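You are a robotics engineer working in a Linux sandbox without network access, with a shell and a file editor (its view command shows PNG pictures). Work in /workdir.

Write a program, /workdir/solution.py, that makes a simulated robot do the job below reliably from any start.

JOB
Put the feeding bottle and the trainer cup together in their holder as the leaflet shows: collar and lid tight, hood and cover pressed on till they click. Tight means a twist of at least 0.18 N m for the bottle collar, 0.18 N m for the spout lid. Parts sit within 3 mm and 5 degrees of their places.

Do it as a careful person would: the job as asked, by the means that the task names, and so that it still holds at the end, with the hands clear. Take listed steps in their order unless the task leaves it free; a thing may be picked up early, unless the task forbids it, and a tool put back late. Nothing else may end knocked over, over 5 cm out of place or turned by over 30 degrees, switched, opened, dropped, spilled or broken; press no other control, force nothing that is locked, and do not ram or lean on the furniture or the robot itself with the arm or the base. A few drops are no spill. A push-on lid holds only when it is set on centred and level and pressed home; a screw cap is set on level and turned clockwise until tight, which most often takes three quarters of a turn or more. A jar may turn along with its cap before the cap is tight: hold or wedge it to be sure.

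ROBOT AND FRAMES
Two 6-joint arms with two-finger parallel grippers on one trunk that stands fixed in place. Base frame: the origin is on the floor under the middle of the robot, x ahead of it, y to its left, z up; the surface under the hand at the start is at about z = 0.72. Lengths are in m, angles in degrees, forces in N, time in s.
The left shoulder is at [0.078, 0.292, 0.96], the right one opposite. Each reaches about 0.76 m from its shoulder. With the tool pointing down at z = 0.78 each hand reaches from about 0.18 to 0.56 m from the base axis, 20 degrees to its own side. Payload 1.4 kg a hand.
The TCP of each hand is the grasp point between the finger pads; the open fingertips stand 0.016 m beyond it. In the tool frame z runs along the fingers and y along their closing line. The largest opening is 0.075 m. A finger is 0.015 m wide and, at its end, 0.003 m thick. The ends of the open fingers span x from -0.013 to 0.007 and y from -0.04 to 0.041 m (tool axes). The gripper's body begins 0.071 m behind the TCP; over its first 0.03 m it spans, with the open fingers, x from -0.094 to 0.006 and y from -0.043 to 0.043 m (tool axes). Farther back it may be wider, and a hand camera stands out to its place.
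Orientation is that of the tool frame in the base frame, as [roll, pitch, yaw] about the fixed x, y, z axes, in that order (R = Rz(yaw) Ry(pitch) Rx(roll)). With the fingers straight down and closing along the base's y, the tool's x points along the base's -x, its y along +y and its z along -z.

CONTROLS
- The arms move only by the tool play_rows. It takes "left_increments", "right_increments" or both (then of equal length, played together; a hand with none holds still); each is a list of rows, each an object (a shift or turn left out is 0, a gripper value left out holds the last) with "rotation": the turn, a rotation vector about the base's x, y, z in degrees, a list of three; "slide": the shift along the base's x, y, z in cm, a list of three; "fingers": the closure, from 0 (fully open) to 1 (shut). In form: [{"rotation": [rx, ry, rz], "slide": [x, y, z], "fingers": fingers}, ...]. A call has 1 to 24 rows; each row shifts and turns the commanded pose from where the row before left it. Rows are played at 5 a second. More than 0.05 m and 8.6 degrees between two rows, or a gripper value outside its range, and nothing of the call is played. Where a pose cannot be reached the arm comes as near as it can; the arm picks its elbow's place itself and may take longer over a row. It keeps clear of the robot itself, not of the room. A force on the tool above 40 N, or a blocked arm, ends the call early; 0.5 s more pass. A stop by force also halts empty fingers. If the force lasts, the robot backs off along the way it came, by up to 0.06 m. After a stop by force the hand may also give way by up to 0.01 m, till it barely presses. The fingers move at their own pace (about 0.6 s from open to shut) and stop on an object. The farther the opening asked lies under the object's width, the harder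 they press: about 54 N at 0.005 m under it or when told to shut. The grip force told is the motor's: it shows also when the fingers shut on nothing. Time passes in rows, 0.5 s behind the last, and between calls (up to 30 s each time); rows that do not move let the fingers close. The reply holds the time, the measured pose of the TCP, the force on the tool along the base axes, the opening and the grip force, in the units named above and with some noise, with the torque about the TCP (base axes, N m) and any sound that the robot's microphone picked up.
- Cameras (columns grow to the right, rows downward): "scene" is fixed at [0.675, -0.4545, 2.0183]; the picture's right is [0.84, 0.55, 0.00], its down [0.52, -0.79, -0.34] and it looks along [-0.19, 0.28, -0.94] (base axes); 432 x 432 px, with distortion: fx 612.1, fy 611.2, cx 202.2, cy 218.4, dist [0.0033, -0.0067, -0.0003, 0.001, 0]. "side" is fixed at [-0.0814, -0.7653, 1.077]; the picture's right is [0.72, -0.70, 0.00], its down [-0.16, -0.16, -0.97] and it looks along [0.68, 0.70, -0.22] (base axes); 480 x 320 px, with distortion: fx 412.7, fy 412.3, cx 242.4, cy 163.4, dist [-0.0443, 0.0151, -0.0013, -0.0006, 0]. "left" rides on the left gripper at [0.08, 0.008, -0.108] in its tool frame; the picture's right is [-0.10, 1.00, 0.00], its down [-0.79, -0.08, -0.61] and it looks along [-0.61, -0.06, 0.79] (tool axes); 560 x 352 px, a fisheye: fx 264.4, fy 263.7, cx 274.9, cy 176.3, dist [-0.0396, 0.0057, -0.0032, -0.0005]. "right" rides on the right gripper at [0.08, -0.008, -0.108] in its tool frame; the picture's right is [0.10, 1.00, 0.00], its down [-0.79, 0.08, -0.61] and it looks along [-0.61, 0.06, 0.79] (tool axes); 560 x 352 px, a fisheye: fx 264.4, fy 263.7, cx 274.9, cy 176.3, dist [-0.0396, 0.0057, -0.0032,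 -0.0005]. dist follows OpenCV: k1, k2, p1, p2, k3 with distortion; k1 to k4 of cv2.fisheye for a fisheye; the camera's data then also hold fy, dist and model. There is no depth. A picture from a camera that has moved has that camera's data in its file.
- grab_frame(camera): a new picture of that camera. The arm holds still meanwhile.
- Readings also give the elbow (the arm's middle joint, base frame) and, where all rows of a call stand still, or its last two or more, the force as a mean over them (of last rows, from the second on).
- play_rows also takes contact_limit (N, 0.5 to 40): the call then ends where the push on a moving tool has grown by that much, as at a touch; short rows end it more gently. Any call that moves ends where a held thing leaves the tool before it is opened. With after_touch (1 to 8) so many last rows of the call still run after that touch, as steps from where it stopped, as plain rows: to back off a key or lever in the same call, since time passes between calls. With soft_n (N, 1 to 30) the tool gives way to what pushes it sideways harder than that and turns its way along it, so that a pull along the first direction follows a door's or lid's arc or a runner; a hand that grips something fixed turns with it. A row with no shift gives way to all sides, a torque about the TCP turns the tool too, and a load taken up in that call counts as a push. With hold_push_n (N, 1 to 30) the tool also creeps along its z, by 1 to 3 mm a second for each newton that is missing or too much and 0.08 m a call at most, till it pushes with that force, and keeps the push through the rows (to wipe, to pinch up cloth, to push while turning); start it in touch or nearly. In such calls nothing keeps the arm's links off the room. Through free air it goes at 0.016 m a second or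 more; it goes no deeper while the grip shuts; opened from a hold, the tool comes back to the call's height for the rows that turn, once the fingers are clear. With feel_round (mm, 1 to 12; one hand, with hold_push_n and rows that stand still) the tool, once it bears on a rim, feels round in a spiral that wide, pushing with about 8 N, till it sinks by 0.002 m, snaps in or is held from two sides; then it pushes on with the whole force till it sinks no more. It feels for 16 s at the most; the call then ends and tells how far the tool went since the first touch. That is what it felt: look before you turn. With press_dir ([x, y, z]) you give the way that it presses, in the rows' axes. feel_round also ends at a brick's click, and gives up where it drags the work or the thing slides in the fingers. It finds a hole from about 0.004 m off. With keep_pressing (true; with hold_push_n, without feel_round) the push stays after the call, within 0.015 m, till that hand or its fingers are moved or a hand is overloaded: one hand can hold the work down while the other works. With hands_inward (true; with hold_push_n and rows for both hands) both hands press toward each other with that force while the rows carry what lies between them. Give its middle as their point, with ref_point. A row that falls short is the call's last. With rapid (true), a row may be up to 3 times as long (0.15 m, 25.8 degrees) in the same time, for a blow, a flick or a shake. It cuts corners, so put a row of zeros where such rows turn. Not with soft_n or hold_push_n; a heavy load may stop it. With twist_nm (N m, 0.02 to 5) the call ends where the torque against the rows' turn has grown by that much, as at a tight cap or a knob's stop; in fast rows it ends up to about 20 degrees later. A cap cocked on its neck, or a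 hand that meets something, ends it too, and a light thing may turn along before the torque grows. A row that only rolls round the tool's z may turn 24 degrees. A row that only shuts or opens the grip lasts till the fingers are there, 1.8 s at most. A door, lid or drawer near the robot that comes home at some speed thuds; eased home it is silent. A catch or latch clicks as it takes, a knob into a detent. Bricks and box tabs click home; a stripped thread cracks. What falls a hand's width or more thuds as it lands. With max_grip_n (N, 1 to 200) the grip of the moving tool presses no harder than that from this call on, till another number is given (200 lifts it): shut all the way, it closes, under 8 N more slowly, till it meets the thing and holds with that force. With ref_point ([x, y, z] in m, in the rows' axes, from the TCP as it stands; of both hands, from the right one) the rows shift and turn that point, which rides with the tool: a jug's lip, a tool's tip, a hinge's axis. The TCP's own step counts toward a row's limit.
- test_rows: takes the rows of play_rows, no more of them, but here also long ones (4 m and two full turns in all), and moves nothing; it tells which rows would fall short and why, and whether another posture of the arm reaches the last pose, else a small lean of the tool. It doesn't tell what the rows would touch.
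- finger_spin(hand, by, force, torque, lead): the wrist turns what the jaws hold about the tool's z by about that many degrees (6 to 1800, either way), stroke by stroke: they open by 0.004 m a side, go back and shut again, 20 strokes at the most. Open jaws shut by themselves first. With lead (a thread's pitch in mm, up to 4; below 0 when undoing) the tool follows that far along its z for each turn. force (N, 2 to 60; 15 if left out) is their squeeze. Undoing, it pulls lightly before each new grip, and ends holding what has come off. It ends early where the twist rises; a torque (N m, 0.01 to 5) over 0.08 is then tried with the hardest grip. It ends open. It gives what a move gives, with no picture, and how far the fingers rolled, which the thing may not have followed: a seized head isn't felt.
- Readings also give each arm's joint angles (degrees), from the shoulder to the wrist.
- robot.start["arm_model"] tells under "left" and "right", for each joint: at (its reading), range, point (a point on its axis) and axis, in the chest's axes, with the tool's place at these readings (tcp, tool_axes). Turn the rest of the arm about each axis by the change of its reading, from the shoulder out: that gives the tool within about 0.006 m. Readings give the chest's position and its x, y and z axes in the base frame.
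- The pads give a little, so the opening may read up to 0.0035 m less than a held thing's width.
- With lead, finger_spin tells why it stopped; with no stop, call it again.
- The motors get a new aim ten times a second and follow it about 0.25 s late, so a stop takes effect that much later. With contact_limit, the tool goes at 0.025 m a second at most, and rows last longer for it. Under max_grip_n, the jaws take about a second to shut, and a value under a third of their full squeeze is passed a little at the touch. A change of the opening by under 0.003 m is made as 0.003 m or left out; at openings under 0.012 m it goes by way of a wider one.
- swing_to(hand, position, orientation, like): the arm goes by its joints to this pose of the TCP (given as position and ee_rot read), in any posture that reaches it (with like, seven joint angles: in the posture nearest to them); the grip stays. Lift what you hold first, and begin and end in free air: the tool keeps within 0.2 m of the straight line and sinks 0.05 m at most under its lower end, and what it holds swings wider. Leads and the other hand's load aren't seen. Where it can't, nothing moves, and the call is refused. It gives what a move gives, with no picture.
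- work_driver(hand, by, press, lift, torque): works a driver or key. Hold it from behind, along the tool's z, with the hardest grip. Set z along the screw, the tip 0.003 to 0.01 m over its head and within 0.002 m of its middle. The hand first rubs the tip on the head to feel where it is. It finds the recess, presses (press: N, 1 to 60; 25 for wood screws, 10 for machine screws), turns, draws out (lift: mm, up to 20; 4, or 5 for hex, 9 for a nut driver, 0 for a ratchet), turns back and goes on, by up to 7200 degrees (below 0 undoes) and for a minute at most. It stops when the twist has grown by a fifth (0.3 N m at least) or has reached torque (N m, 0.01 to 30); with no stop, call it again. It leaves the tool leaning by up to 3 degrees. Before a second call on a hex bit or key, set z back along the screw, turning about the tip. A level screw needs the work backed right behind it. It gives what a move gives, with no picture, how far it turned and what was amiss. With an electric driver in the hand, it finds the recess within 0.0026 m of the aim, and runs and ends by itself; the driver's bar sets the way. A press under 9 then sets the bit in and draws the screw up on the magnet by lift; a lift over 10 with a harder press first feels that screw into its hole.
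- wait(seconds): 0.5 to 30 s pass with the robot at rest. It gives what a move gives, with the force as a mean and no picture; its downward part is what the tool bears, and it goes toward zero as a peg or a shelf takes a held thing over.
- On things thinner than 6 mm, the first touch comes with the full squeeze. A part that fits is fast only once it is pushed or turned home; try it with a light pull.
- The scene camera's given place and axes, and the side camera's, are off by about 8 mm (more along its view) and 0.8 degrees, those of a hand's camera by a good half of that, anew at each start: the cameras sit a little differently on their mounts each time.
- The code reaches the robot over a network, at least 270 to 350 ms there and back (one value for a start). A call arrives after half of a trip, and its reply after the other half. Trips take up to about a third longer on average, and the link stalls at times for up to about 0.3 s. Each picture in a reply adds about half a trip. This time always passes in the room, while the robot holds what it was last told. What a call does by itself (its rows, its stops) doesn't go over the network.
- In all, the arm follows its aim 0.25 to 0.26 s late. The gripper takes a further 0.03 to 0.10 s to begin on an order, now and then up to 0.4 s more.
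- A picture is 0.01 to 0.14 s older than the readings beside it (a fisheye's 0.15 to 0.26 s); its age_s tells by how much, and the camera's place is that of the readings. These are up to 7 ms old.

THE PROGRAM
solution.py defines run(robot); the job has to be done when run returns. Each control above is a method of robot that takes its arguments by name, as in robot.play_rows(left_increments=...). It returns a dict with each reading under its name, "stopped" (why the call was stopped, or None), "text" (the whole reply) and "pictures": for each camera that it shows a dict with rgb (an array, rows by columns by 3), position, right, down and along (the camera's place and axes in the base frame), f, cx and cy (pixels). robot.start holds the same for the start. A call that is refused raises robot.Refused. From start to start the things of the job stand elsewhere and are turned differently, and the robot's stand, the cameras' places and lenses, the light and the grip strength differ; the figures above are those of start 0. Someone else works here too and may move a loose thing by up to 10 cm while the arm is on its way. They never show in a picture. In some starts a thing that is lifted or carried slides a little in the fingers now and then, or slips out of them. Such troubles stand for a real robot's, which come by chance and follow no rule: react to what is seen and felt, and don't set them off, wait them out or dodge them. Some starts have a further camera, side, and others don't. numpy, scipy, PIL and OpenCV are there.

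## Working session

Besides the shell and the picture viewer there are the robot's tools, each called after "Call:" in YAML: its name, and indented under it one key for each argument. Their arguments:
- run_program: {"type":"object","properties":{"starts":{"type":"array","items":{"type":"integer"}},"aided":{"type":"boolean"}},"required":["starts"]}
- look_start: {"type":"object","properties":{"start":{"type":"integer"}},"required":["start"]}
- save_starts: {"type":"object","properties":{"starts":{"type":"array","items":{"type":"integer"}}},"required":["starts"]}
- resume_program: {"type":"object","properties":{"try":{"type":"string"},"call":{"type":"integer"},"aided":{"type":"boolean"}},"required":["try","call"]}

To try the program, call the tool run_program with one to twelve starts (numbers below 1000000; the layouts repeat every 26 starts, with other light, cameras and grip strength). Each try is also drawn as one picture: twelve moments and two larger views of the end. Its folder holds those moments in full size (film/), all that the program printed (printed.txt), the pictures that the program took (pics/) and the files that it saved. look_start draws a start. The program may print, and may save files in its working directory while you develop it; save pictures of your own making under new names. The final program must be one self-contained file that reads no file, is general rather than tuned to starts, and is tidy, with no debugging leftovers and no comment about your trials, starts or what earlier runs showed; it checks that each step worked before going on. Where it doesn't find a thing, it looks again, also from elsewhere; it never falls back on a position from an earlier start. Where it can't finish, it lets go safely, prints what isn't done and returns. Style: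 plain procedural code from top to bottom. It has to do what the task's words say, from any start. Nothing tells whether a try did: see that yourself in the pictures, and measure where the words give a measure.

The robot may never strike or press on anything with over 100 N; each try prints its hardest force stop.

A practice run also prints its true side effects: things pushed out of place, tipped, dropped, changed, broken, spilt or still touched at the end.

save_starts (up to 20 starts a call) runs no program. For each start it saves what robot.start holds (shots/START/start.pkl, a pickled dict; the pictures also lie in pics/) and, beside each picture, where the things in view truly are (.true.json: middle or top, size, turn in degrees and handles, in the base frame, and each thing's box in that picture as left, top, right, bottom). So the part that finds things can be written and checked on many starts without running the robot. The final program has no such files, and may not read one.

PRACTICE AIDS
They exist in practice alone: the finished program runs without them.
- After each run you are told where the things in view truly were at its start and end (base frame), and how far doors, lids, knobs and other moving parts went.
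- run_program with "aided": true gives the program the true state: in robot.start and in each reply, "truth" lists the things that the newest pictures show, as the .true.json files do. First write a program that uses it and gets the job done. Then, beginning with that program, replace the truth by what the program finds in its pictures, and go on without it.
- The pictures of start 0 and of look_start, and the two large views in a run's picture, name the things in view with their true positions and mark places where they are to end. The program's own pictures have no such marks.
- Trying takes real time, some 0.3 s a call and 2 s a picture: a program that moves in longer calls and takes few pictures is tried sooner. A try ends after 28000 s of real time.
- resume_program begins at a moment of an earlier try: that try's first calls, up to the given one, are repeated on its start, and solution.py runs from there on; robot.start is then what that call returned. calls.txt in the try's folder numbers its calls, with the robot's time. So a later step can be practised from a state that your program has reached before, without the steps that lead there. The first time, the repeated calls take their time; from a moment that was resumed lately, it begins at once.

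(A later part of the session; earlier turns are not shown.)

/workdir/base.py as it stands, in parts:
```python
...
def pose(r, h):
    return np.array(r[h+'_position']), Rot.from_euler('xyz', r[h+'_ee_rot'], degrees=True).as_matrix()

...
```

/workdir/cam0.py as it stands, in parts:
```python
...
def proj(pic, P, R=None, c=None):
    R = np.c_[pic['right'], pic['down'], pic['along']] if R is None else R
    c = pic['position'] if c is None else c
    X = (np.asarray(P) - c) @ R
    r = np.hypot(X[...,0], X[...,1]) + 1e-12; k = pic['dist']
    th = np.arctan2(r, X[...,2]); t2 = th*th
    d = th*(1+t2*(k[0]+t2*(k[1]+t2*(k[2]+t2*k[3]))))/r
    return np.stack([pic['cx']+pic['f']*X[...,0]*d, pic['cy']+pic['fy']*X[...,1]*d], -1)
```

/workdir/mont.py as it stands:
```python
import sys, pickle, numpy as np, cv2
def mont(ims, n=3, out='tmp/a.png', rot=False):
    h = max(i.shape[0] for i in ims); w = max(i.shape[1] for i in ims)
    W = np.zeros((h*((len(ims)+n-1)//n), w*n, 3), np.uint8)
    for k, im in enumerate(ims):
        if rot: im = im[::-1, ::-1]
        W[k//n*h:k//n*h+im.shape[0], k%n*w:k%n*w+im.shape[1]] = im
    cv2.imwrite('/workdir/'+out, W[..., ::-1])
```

View /workdir/tmp/b.png

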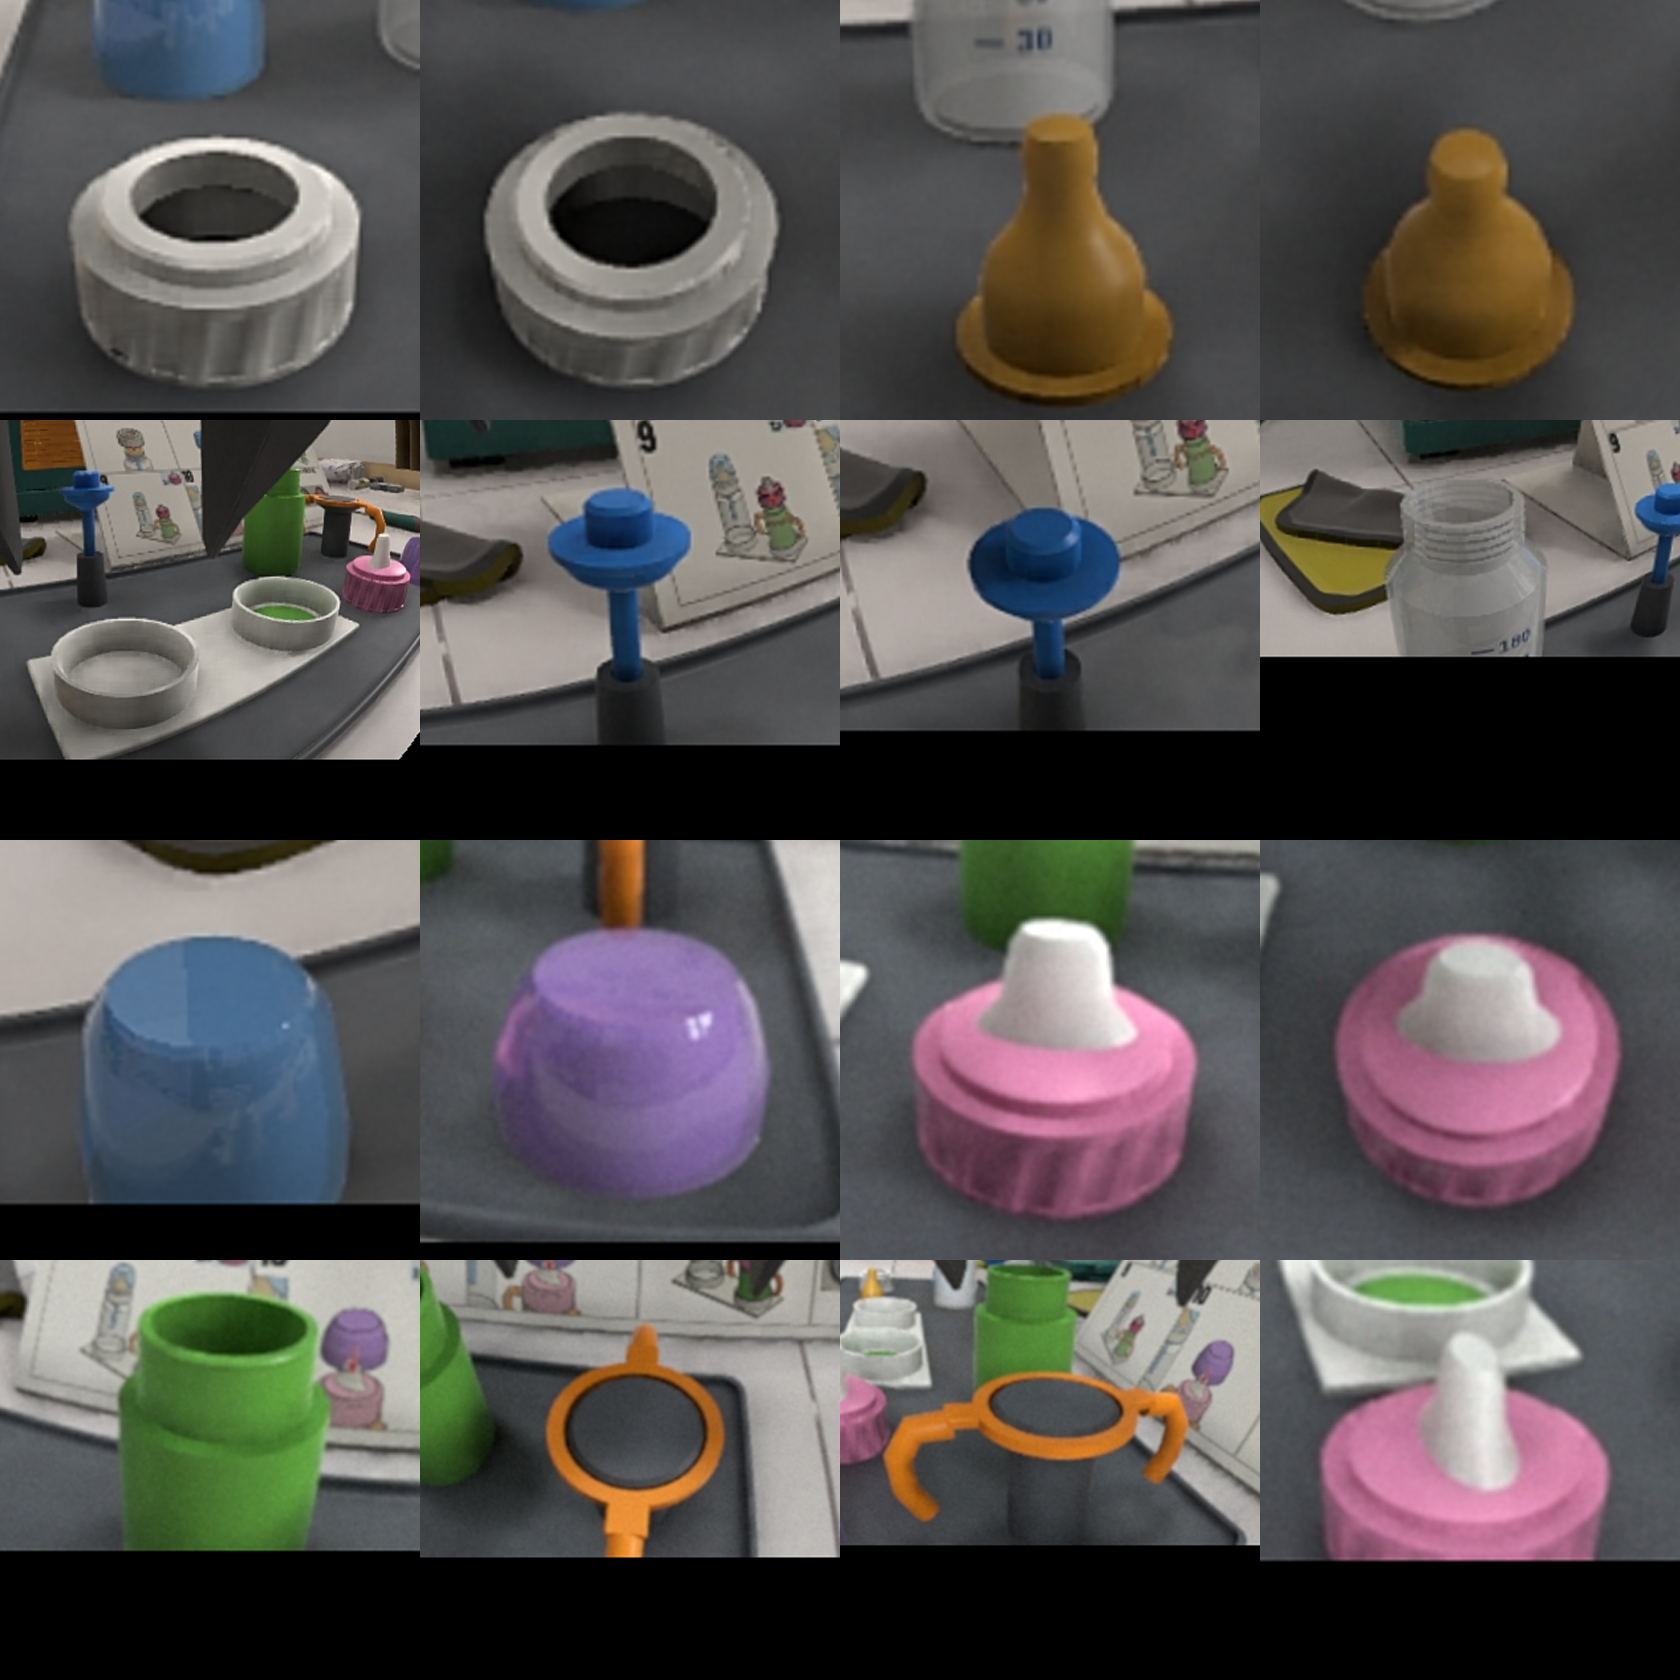

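```bash
cd /workdir; mkdir -p src; cat > src/a_geom.py <<'EOF'
import numpy as np
import cv2
from scipy.ndimage import gaussian_filter1d, map_coordinates
from scipy.spatial import ConvexHull
from scipy.spatial.transform import Rotation

UP = np.array([0.0, 0.0, 1.0])


# ---------------------------------------------------------------- poses (4 x 4 matrices)

def unit(v):
    return v / (np.linalg.norm(v, axis=-1, keepdims=True) + 1e-12)


def turn(vector):
    return Rotation.from_rotvec(vector).as_matrix()


def pose(position=(0, 0, 0), rotation=np.eye(3)):
    T = np.eye(4)
    T[:3, :3], T[:3, 3] = rotation, position
    return T


def inverse(T):
    return pose(-T[:3, :3].T @ T[:3, 3], T[:3, :3].T)


def apply(T, points):
    return np.asarray(points) @ T[:3, :3].T + T[:3, 3]


def nudged(T, step):
    """T shifted by step[:3] and turned about its own origin by the rotation vector step[3:]."""
    return pose(T[:3, 3] + step[:3], turn(step[3:]) @ T[:3, :3])


def step_between(A, B):
    """The step that nudges A onto B."""
    return np.r_[B[:3, 3] - A[:3, 3], Rotation.from_matrix(B[:3, :3] @ A[:3, :3].T).as_rotvec()]


def raised(T, height):
    return pose(T[:3, 3] + height * UP, T[:3, :3])


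def yaw_turn(degrees):
    return turn(np.radians(degrees) * UP)


def lean_of(T):
    return np.degrees(np.arccos(np.clip(T[2, 2], -1, 1)))


def yaw_of(T):
    return np.degrees(np.arctan2(T[1, 0], T[0, 0]))


def wrapped(degrees, period=360):
    return (degrees + period / 2) % period - period / 2


# ---------------------------------------------------------------- cameras

def camera_pose(pic):
    u, _, v = np.linalg.svd(np.c_[pic["right"], pic["down"], pic["along"]])
    return pose(pic["position"], u @ v)


def project(pic, X):
    """Pixels of points given in the camera's frame."""
    k, x, y, z = pic["dist"], X[..., 0], X[..., 1], X[..., 2]
    if pic["model"] == "fisheye":
        r = np.hypot(x, y) + 1e-12
        angle = np.minimum(np.arctan2(r, z), 1.6)
        a2 = angle * angle
        scale = angle * (1 + a2 * (k[0] + a2 * (k[1] + a2 * (k[2] + a2 * k[3])))) / r
        x, y = x * scale, y * scale
    else:
        x, y = x / np.maximum(z, 1e-3), y / np.maximum(z, 1e-3)
        r2 = np.minimum(x * x + y * y, 1.0)
        scale = 1 + r2 * (k[0] + r2 * (k[1] + r2 * k[4]))
        x, y = (x * scale + 2 * k[2] * x * y + k[3] * (r2 + 2 * x * x),
                y * scale + 2 * k[3] * x * y + k[2] * (r2 + 2 * y * y))
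    return np.stack([pic["cx"] + pic["f"] * x, pic["cy"] + pic["fy"] * y], -1)


def in_picture(pic, uv, margin=3):
    height, width = pic["rgb"].shape[:2]
    inside = (uv[..., 0] > margin) & (uv[..., 0] < width - 1 - margin) & (uv[..., 1] > margin) & (uv[..., 1] < height - 1 - margin)
    if pic["model"] == "fisheye":
        inside &= np.hypot(uv[..., 0] - pic["cx"], uv[..., 1] - pic["cy"]) < 0.475 * width - margin
    return inside


def pixels_at(image, uv):
    """Bilinear samples of a float32 image at pixel positions of any shape."""
    flat = uv.reshape(-1, 2).astype(np.float32)
    padded = np.vstack([flat, np.zeros((-len(flat) % 512 or 512, 2), np.float32)]).reshape(-1, 512, 2)
    values = cv2.remap(image, padded, None, cv2.INTER_LINEAR, borderMode=cv2.BORDER_REPLICATE)
    return values.reshape((-1,) + image.shape[2:])[:len(flat)].reshape(uv.shape[:-1] + image.shape[2:])


# ---------------------------------------------------------------- solids, their outlines and their shadows

def turned(profile, colour, at=(0, 0, 0), axis=(0, 0, 1), creases=(), clear=False):
    """A solid of revolution. The profile (radius, height in mm) runs up the outside and down the inside."""
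    axis = unit(np.array(axis, float))
    across = unit(np.cross([0, 1, 0], axis))
    frame = pose(np.array(at) / 1000, np.c_[across, np.cross(axis, across), axis])
    return dict(profile=np.array(profile) / 1000, frame=frame, colour=colour, creases=creases, clear=clear)


def rod(a, b, radius, colour):
    along = np.subtract(b, a)
    return turned([(radius, 0), (radius, np.linalg.norm(along))], colour, a, along)


def block(corners, colour, outlined=True):
    """A convex solid, given by its corners in mm."""
    corners = np.array(corners, float) / 1000
    hull = ConvexHull(corners)
    edges = [(*np.delete(face, k), i, j) for i, face in enumerate(hull.simplices) for k, j in enumerate(hull.neighbors[i])
             if i < j and hull.equations[i, :3] @ hull.equations[j, :3] < 0.9999]
    return dict(corners=corners, planes=hull.equations, edges=edges if outlined else [], frame=np.eye(4), colour=colour, clear=False)


def box(xs, ys, zs, colour, outlined=True):
    return block([(x, y, z) for x in xs for y in ys for z in zs], colour, outlined)


def outline(solid, eye, spacing):
    """Points where a solid may show an edge to the eye, as rows: point, tangent, outward direction, is a crease."""
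    rows = [np.zeros((0, 11))]

    def add(points, tangent, outward, crease, tag):
        n = len(points)
        rows.append(np.c_[points, np.broadcast_to(tangent, (n, 3)), np.broadcast_to(outward, (n, 3)), np.broadcast_to(crease, n), np.broadcast_to(tag, n)])

    def add_line(a, b, outward, tag):
        n = int(np.linalg.norm(b - a) / spacing + 0.5)
        s = (np.arange(n) + 0.5) / max(n, 1)
        add(a + s[:, None] * (b - a), unit(b - a), outward, 0, tag + s)

    if "corners" in solid:
        facing = solid["planes"] @ np.r_[eye, 1] > 0
        for e, (a, b, i, j) in enumerate(solid["edges"]):
            if facing[i] != facing[j]:
                add_line(solid["corners"][a], solid["corners"][b], unit(solid["planes"][i, :3] + solid["planes"][j, :3]), e)
        return np.vstack(rows)
    r, z = solid["profile"].T
    nr, nz = unit(np.c_[np.diff(z), -np.diff(r)]).T
    distance, bearing = np.hypot(*eye[:2]) + 1e-9, np.arctan2(eye[1], eye[0])
    for i in range(len(nr)):
        grazing = (r[i] - nz[i] * (eye[2] - z[i]) / nr[i]) / distance if nr[i] > 0.1 else 2
        for a in bearing + np.array([-1, 1]) * np.arccos(grazing) if abs(grazing) < 1 else ():
            c, s = np.cos(a), np.sin(a)
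            add_line(np.array([r[i] * c, r[i] * s, z[i]]), np.array([r[i + 1] * c, r[i + 1] * s, z[i + 1]]), [nr[i] * c, nr[i] * s, nz[i]], i)
    for i in range(1, len(nr)):
        n = int(2 * np.pi * r[i] / spacing) + 1
        a = bearing + 2 * np.pi * np.arange(n) / n
        c, s = np.cos(a), np.sin(a)
        below, above = (nr[j] * (distance * np.cos(a - bearing) - r[i]) + nz[j] * (eye[2] - z[i]) > 0 for j in (i - 1, i))
        convex = nr[i - 1] * nz[i] - nz[i - 1] * nr[i] > 0
        keep = (below != above) & convex | below & above & (i in solid["creases"])
        c, s, mr, mz = c[keep], s[keep], nr[i - 1] + nr[i], nz[i - 1] + nz[i]
        add(np.c_[r[i] * c, r[i] * s, z[i] + 0 * c], np.c_[-s, c, 0 * c], unit(np.c_[mr * c, mr * s, mz + 0 * c]), (below & above)[keep], i)
    return np.vstack(rows)


def ray_hits(solid, eye, rays):
    """How far each ray from the eye goes before it meets the solid (inf where it misses)."""
    with np.errstate(all="ignore"):
        if "corners" in solid:
            slope = rays @ solid["planes"][:, :3].T
            t = -(solid["planes"] @ np.r_[eye, 1]) / slope
            near, far = np.where(slope < 0, t, 0).max(1), np.where(slope > 0, t, np.inf).min(1)
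            return np.where(near < far, near, np.inf)
        r, z = solid["profile"].T
        rise = np.where(abs(np.diff(z)) < 1e-5, 1e-5, np.diff(z))
        k = np.diff(r) / rise
        at_eye, growth = r[:-1] + k * (eye[2] - z[:-1]), rays[:, 2:] * k
        a = (rays[:, :2] ** 2).sum(1, keepdims=True) - growth ** 2
        b = rays[:, :2] @ eye[:2, None] - at_eye * growth
        root = np.sqrt(b * b - a * (eye[:2] @ eye[:2] - at_eye ** 2))
        t = np.stack([(-b - root) / a, (-b + root) / a])
        part = (eye[2] + t * rays[:, 2:] - z[:-1]) / rise
        return np.where((t > 0) & (part >= 0) & (part <= 1), t, np.inf).min((0, 2))
EOF
cat > shapes0.py <<'EOF'
# initial shapes (mm)
WHITE, DARK, GREY = (1.0, 1.0, 1.0), (0.35, 0.35, 0.37), (0.7, 0.7, 0.7)
GREEN, PINK, PURPLE, SKY, BLUE, AMBER, ORANGE = (0.3, 0.62, 0.17), (0.95, 0.47, 0.66), (0.66, 0.45, 0.85), (0.36, 0.56, 0.8), (0.12, 0.38, 0.76), (0.8, 0.52, 0.17), (1.0, 0.52, 0.14)
def rrect(hx, hy, r, zs):
    return [(sx*(hx-r+r*np.cos(a)), sy*(hy-r+r*np.sin(a)), z) for sx in (-1,1) for sy in (-1,1) for a in np.linspace(0,np.pi/2,3) for z in zs]
SHAPES = dict(
 bottle=[turned([(0,0),(23.5,0),(26,3),(26,100),(24,107),(18,113),(18,128),(15,128),(15,113)], GREY, creases=(), clear=True)],
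 vent=[turned([(0,0),(3.5,0),(3.5,70),(11,72),(14.5,79),(18,79),(18,81),(8,81),(8,91),(0,91)], BLUE)],
 teat=[turned([(0,0),(18,0),(18,2),(13.3,2),(13.3,12),(12,19),(7,27),(5.5,31),(5.8,38),(4.5,42),(0,42)], AMBER)],
 collar=[turned([(0,0),(24.5,0),(24.5,18),(19.5,18),(19.5,22.5),(18,24),(14,24),(14,17),(19,17),(19,0)], WHITE, creases=(6,))],
 hood=[turned([(0,0),(24,0),(24,12),(23,25),(20.5,37),(16.5,45),(0,45)], SKY)],
 cup=[turned([(0,0),(25,0),(28,4),(28,68),(26.5,70),(22.5,70),(22.5,90),(19.5,90),(19.5,3),(0,3)], GREEN, creases=(7,))],
 lid=[turned([(0,0),(28,0),(28,19),(23,19),(23,24),(14,28),(0,28)], PINK), block([(x*np.cos(a),y*np.sin(a),z) for x,y,z in ((7,12,28),(4,8,49)) for a in np.arange(8)*np.pi/4], WHITE, False)],
 cover=[turned([(0,0),(27.5,0),(27.5,10),(25.5,20),(22,29),(18.5,34),(0,34)], PURPLE)],
 ring=[turned([(23.5,2),(23.5,0),(28.5,0),(28.5,4),(23.5,4),(23.5,2)], ORANGE)] + [rod((s*a[0],0,a[1]),(s*b[0],0,b[1]),5.5,ORANGE) for s in (-1,1) for a,b in zip(((36,1),(50,-3),(56.5,-15),(55,-30)),((50,-3),(56.5,-15),(55,-30),(47,-43)))],
 holder=[box((-37,37),(-90,90),(0,4),WHITE), turned([(30.5,4),(30.5,22),(27.5,22),(27.5,4)],WHITE,at=(0,53,0),creases=(2,)), turned([(32.5,4),(32.5,22),(29.5,22),(29.5,4)],WHITE,at=(0,-53,0),creases=(2,)), turned([(0,4),(25,4),(25,4.3),(0,4.3)],GREEN,at=(0,-53,0))],
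 tray=[box((-110,110),(-280,280),(-5,3),DARK)],
 posts=[turned([(8,0),(8,45),(0,45)],DARK,at=(72,30,0)), turned([(21,0),(21,60),(0,60)],DARK,at=(40,-228,0))],
)
LAY = dict(collar=(-20,228,0), teat=(-20,145,0), lid=(-20,-148,0), cover=(-38,-235,0), hood=(82,232,0), bottle=(82,148,0), vent=(102,30,0), cup=(86,-135,0), ring=(70,-228,55), holder=(0,0,0), tray=(30,0,0), posts=(30,0,0))
EOF
cat > src/c_edges.py <<'EOF'


def placed_solids(things):
    """(thing's name, solid, solid's pose) for all solids of things given as {name: (solids, pose)}."""
    return [(name, solid, T @ solid["frame"]) for name, (solids, T) in things.items() for solid in solids]


def cast(solids, eye, rays):
    """Distance along each ray to each solid."""
    return np.stack([ray_hits(solid, apply(inverse(T), eye), rays @ T[:3, :3]) for _, solid, T in solids], 1)


def expected_edges(pic, camera, things, wanted):
    """The edges of the wanted things that the camera should see, with the colours on both sides."""
    solids, eye = placed_solids(things), camera[:3, 3]
    parts = []
    for index, (name, solid, T) in enumerate(solids):
        if name in wanted:
            spacing = 3.0 * np.linalg.norm(T[:3, 3] - eye) / pic["f"] * (2.5 if name == "tray" else 1)
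            rows = outline(solid, apply(inverse(T), eye), spacing)
            parts.append(np.c_[apply(T, rows[:, :3]), rows[:, 3:6] @ T[:3, :3].T, rows[:, 6:9] @ T[:3, :3].T, rows[:, 9:], np.full(len(rows), index)])
    rows = np.vstack(parts)
    rows = rows[in_picture(pic, project(pic, apply(inverse(camera), rows[:, :3])))]
    points, crease, own = rows[:, :3], rows[:, 9] > 0, rows[:, 11].astype(int)
    sight, distance = unit(points - eye), np.linalg.norm(points - eye, axis=1)
    across = unit(np.cross(sight, rows[:, 3:6]))
    across *= np.where((across * rows[:, 6:9]).sum(1) < 0, -1, 1)[:, None]
    colours = np.array([solid["colour"] for _, solid, _ in solids] + [BACKDROP])
    clear = np.array([solid["clear"] for _, solid, _ in solids])
    seen, sides = np.ones(len(rows), bool), []
    for offset in (-1.5, 0.0, 2.5):
        hits = cast(solids, eye, unit(sight + offset / pic["f"] * across))
        if offset:
            sides.append(np.where(np.isfinite(hits.min(1)), hits.argmin(1), -1))
            hits[np.arange(len(rows)), own] = np.inf
        hits[:, clear] = np.where(own[:, None] == np.flatnonzero(clear), hits[:, clear], np.inf)
        seen &= hits.min(1) > distance - (0.006 if offset else 0.002)
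    contrast = colours[own] - colours[sides[1]]
    contrast[crease | (sides[1] < 0) & (np.ptp(colours[own], axis=1) < 0.1) & (colours[own, 0] > 0.5)] = 0
    return dict(points=points[seen], across=across[seen], contrast=contrast[seen], colour=colours[own][seen], tag=rows[seen, 10], own=own[seen],
                behind=sides[1][seen], crease=crease[seen], name=np.array([name for name, _, _ in solids])[own][seen], tangent=rows[seen, 3:6])


def edge_geometry(pic, camera, edges):
    """Pixel and picture normal of each edge point, and how its pixel moves along that normal with the point."""
    X = apply(inverse(camera), edges["points"])
    uv = project(pic, X)
    slope = np.stack([(project(pic, X + 1e-5 * axis) - uv) / 1e-5 for axis in camera[:3, :3]], 2)
    along = unit(np.einsum("nij,nj->ni", slope, edges["tangent"]))
    normal = np.c_[-along[:, 1], along[:, 0]]
    normal *= np.where(np.einsum("ni,nij,nj->n", normal, slope, edges["across"]) < 0, -1, 1)[:, None]
    return uv, normal, np.einsum("ni,nij->nj", normal, slope)


def find_edges(pic, uv, normal, contrast, reach):
    """For each expected edge the offset (pixels along its normal) of the best match in the picture, and its strength."""
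    most = np.ceil(np.max(reach)) + 2.5
    s = np.arange(-most, most + 0.1, 0.5)
    line = uv[:, None] + s[:, None] * normal[:, None]
    side = np.c_[-normal[:, 1], normal[:, 0]][:, None]
    profile = sum(pixels_at(pic["image"], line + k * side) for k in (-1, 0, 1)) / 3
    fall = -2 * gaussian_filter1d(profile, 1.4, axis=1, order=1, mode="nearest")
    known = np.linalg.norm(contrast, axis=1) > 0.12
    wanted = contrast - 0.6 * contrast.mean(1, keepdims=True)
    score = np.where(known[:, None], np.einsum("nsc,nc->ns", fall, unit(wanted)), abs(fall.sum(2)) / np.sqrt(3))
    peak = np.zeros_like(score, bool)
    peak[:, 1:-1] = (score[:, 1:-1] > score[:, :-2]) & (score[:, 1:-1] >= score[:, 2:])
    reach = np.broadcast_to(reach, len(uv))[:, None]
    rank = np.where(peak & (abs(s) <= reach + 0.5) & in_picture(pic, line, 1), score * np.exp(-0.7 * (s / reach) ** 2), 0)
    best = np.clip(rank.argmax(1), 1, len(s) - 2)
    a, b, c = (score[np.arange(len(uv)), best + k] for k in (-1, 0, 1))
    return s[best] + 0.25 * np.clip((c - a) / (2 * b - a - c + 1e-9), -1, 1), np.where(rank.max(1) > 0, b, 0)
EOF
cat > off.py <<'EOF'
import pickle, sys
exec(open('/workdir/src/a_geom.py').read())
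exec(open('/workdir/shapes0.py').read())
exec(open('/workdir/src/c_edges.py').read())
from mont import mont
BACKDROP = (0.9, 0.88, 0.86)
np.set_printoptions(suppress=True, linewidth=200, precision=3)
def finger(side, opening):
    pts = [(7,0,16),(-13,0,16),(7,3,16),(-13,3,16),(7,0,-71),(-50,0,-71),(7,30,-55),(-50,30,-71)]
    return block([(x, side*(y+opening*500), z) for x,y,z in pts], (.25,.25,.25), False)
def tool_of(r, h): return pose(r[h+'_position'], Rotation.from_euler('xyz', r[h+'_ee_rot'], degrees=True).as_matrix())
def prep(pic):
    pic['image'] = pic['rgb'].astype(np.float32)/255
def world(H):
    return {n: (SHAPES[n], pose(np.array([H[0],H[1],.725]) + np.array(LAY[n])/1000)) for n in SHAPES}
def draw(pic, camera, things, wanted=None, k=2, meas=None, crop=None):
    im = cv2.resize(pic['rgb'], None, fx=k, fy=k, interpolation=cv2.INTER_CUBIC)
    e = expected_edges(pic, camera, things, wanted or list(things))
    uv, n, g = edge_geometry(pic, camera, e)
    for p, c in zip(uv, e['contrast']):
        q = (p+.5)*k-.5
        cv2.circle(im, (int(q[0]*16), int(q[1]*16)), 16, (255,0,0) if np.linalg.norm(c) > .12 else (255,255,0), -1, cv2.LINE_AA, 4)
    return im
def fit_cam(pic, camera, things, wanted, reaches=(20,14,10,6,4,2.5,2)):
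    for reach in reaches:
        e = expected_edges(pic, camera, things, wanted)
        uv, n, g = edge_geometry(pic, camera, e)
        off, st = find_edges(pic, uv, n, e['contrast'], reach)
        w0 = np.clip(st/.04, 0, 1)*(np.where(np.linalg.norm(e['contrast'],axis=1) > .12, 1, .3*(reach < 5)))
        Jc = -np.c_[g, np.cross(e['points']-camera[:3,3], g)]
        x = np.zeros(6)
        for sc in (reach, reach/2, reach/4, reach/5):
            w = w0/(1+((off-Jc@x)/sc)**2)
            x = np.linalg.solve(Jc.T@(w[:,None]*Jc) + np.diag([1/.003**2]*3+[1/.05**2]*3)*reach**2/4, Jc.T@(w*off))
        camera = nudged(camera, x)
    res = off-Jc@x
    return camera, np.median(abs(res[w0>.5])), np.mean(abs(res[w0>0])<1)
EOF
python3 -c "
from off import *
import time
d=pickle.load(open('runs/006_start26/log.pkl','rb'))
W=world((.452,-.03)); ims=[]
for i,l in enumerate(d['log']):
    pic=l['pic']; prep(pic); h=l['cam']; T=tool_of(l['r'],h); C=camera_pose(pic)
    th=dict(W); 
    t=time.time()
    th['hand']=([finger(1,.075),finger(-1,.075)],T)
    C1,med,fr=fit_cam(pic,C,th,[n for n in W if n!='posts'])
    s=step_between(C,C1)
    print(i,h,(s[:3]*1000).round(1),np.degrees(s[3:]).round(2),round(med,2),round(fr,2),round(time.time()-t,2))
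    if i in (4,7,19,22): ims.append(draw(pic,C1,th,list(W)))
mont(ims,2,rot=True)
"
```

```text
0 left [ 6.2  0.8 -1.3] [-1.78 -1.27  1.14] 0.36 0.74 0.23
1 left [ 4.5 -0.  -5.4] [-1.27 -1.52  1.45] 0.49 0.77 0.23
2 left [ 3.   0.1 -9. ] [-0.74 -1.63  1.68] 0.37 0.81 0.22
3 left [ 6.8  1.  -1.9] [-1.82 -0.82  1.17] 0.4 0.7 0.27
4 left [ 5.2 -0.2 -5.2] [-1.43 -0.94  1.4 ] 0.38 0.75 0.27
5 left [ 5.9 -0.9 -2.1] [-1.51 -0.43  1.15] 0.46 0.68 0.28
6 left [ 4.2 -3.  -6.9] [-0.95 -0.88  1.49] 0.43 0.71 0.28
7 left [ 5.4 -2.5 -7. ] [-0.93 -0.86  1.77] 0.36 0.78 0.26
8 left [ 3.5 -4.1  1.8] [-1.1   0.25  1.26] 0.49 0.76 0.2
9 left [ 5.4 -3.7 -2.7] [-0.97 -0.27  1.29] 0.36 0.8 0.19
10 left [ 6.1 -3.1 -2.4] [-0.96 -0.19  1.45] 0.31 0.8 0.17
11 left [ 5.3 -3.3  2. ] [-1.11 -0.33  1.14] 0.31 0.8 0.17
12 left [ 5.8 -2.1 -5.5] [-1.23 -0.81  1.31] 0.28 0.87 0.17
13 left [ 6.2 -2.3 -0.3] [-1.02 -0.69  1.42] 0.29 0.82 0.17
14 left [ 6.2 -1.8  0.7] [-1.48 -0.59  0.96] 0.39 0.76 0.19
15 left [ 6.2 -0.  -0.8] [-1.14 -0.65  1.62] 0.29 0.82 0.17
16 right [-2.8  0.2 -5.2] [ 0.86 -1.58 -0.51] 0.37 0.77 0.23
17 right [-4.6  1.  -5.8] [ 0.39 -1.56 -0.81] 0.36 0.75 0.23
18 right [-3.1  0.8 -6. ] [ 0.95 -1.43 -0.61] 0.56 0.73 0.26
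19 right [-5.7  1.4 -7.5] [ 0.53 -1.76 -0.81] 0.51 0.71 0.26
20 right [-2.3 -0.2 -5.7] [ 0.97 -0.5  -0.6 ] 0.56 0.66 0.27
21 right [-5.9  1.1 -7.9] [ 0.57 -1.19 -0.79] 0.45 0.7 0.27
22 right [-5.8  0.4 -8. ] [ 0.62 -1.35 -1.1 ] 0.4 0.74 0.25
23 right [-3.5  1.6 -4.4] [ 0.98 -0.71 -0.48] 0.45 0.75 0.2
24 right [-4.8  1.  -6.5] [ 0.63 -1.05 -0.74] 0.25 0.79 0.18
25 right [-5.3  0.4 -6.8] [ 0.45 -1.62 -0.86] 0.39 0.83 0.17
26 right [-5.6  0.5 -7.2] [ 0.61 -1.55 -0.82] 0.37 0.85 0.16
27 right [-4.1 -1.2 -5.8] [ 0.34 -1.11 -0.61] 0.32 0.79 0.23
28 right [-2.5 -1.3 -4.5] [ 0.15 -0.81 -0.36] 0.38 0.76 0.23
29 right [-2.7 -2.  -5. ] [ 0.26 -0.92 -0.57] 0.42 0.76 0.22
30 right [-6.8 -0.4 -6.9] [ 0.63 -1.58 -0.96] 0.36 0.78 0.21
```

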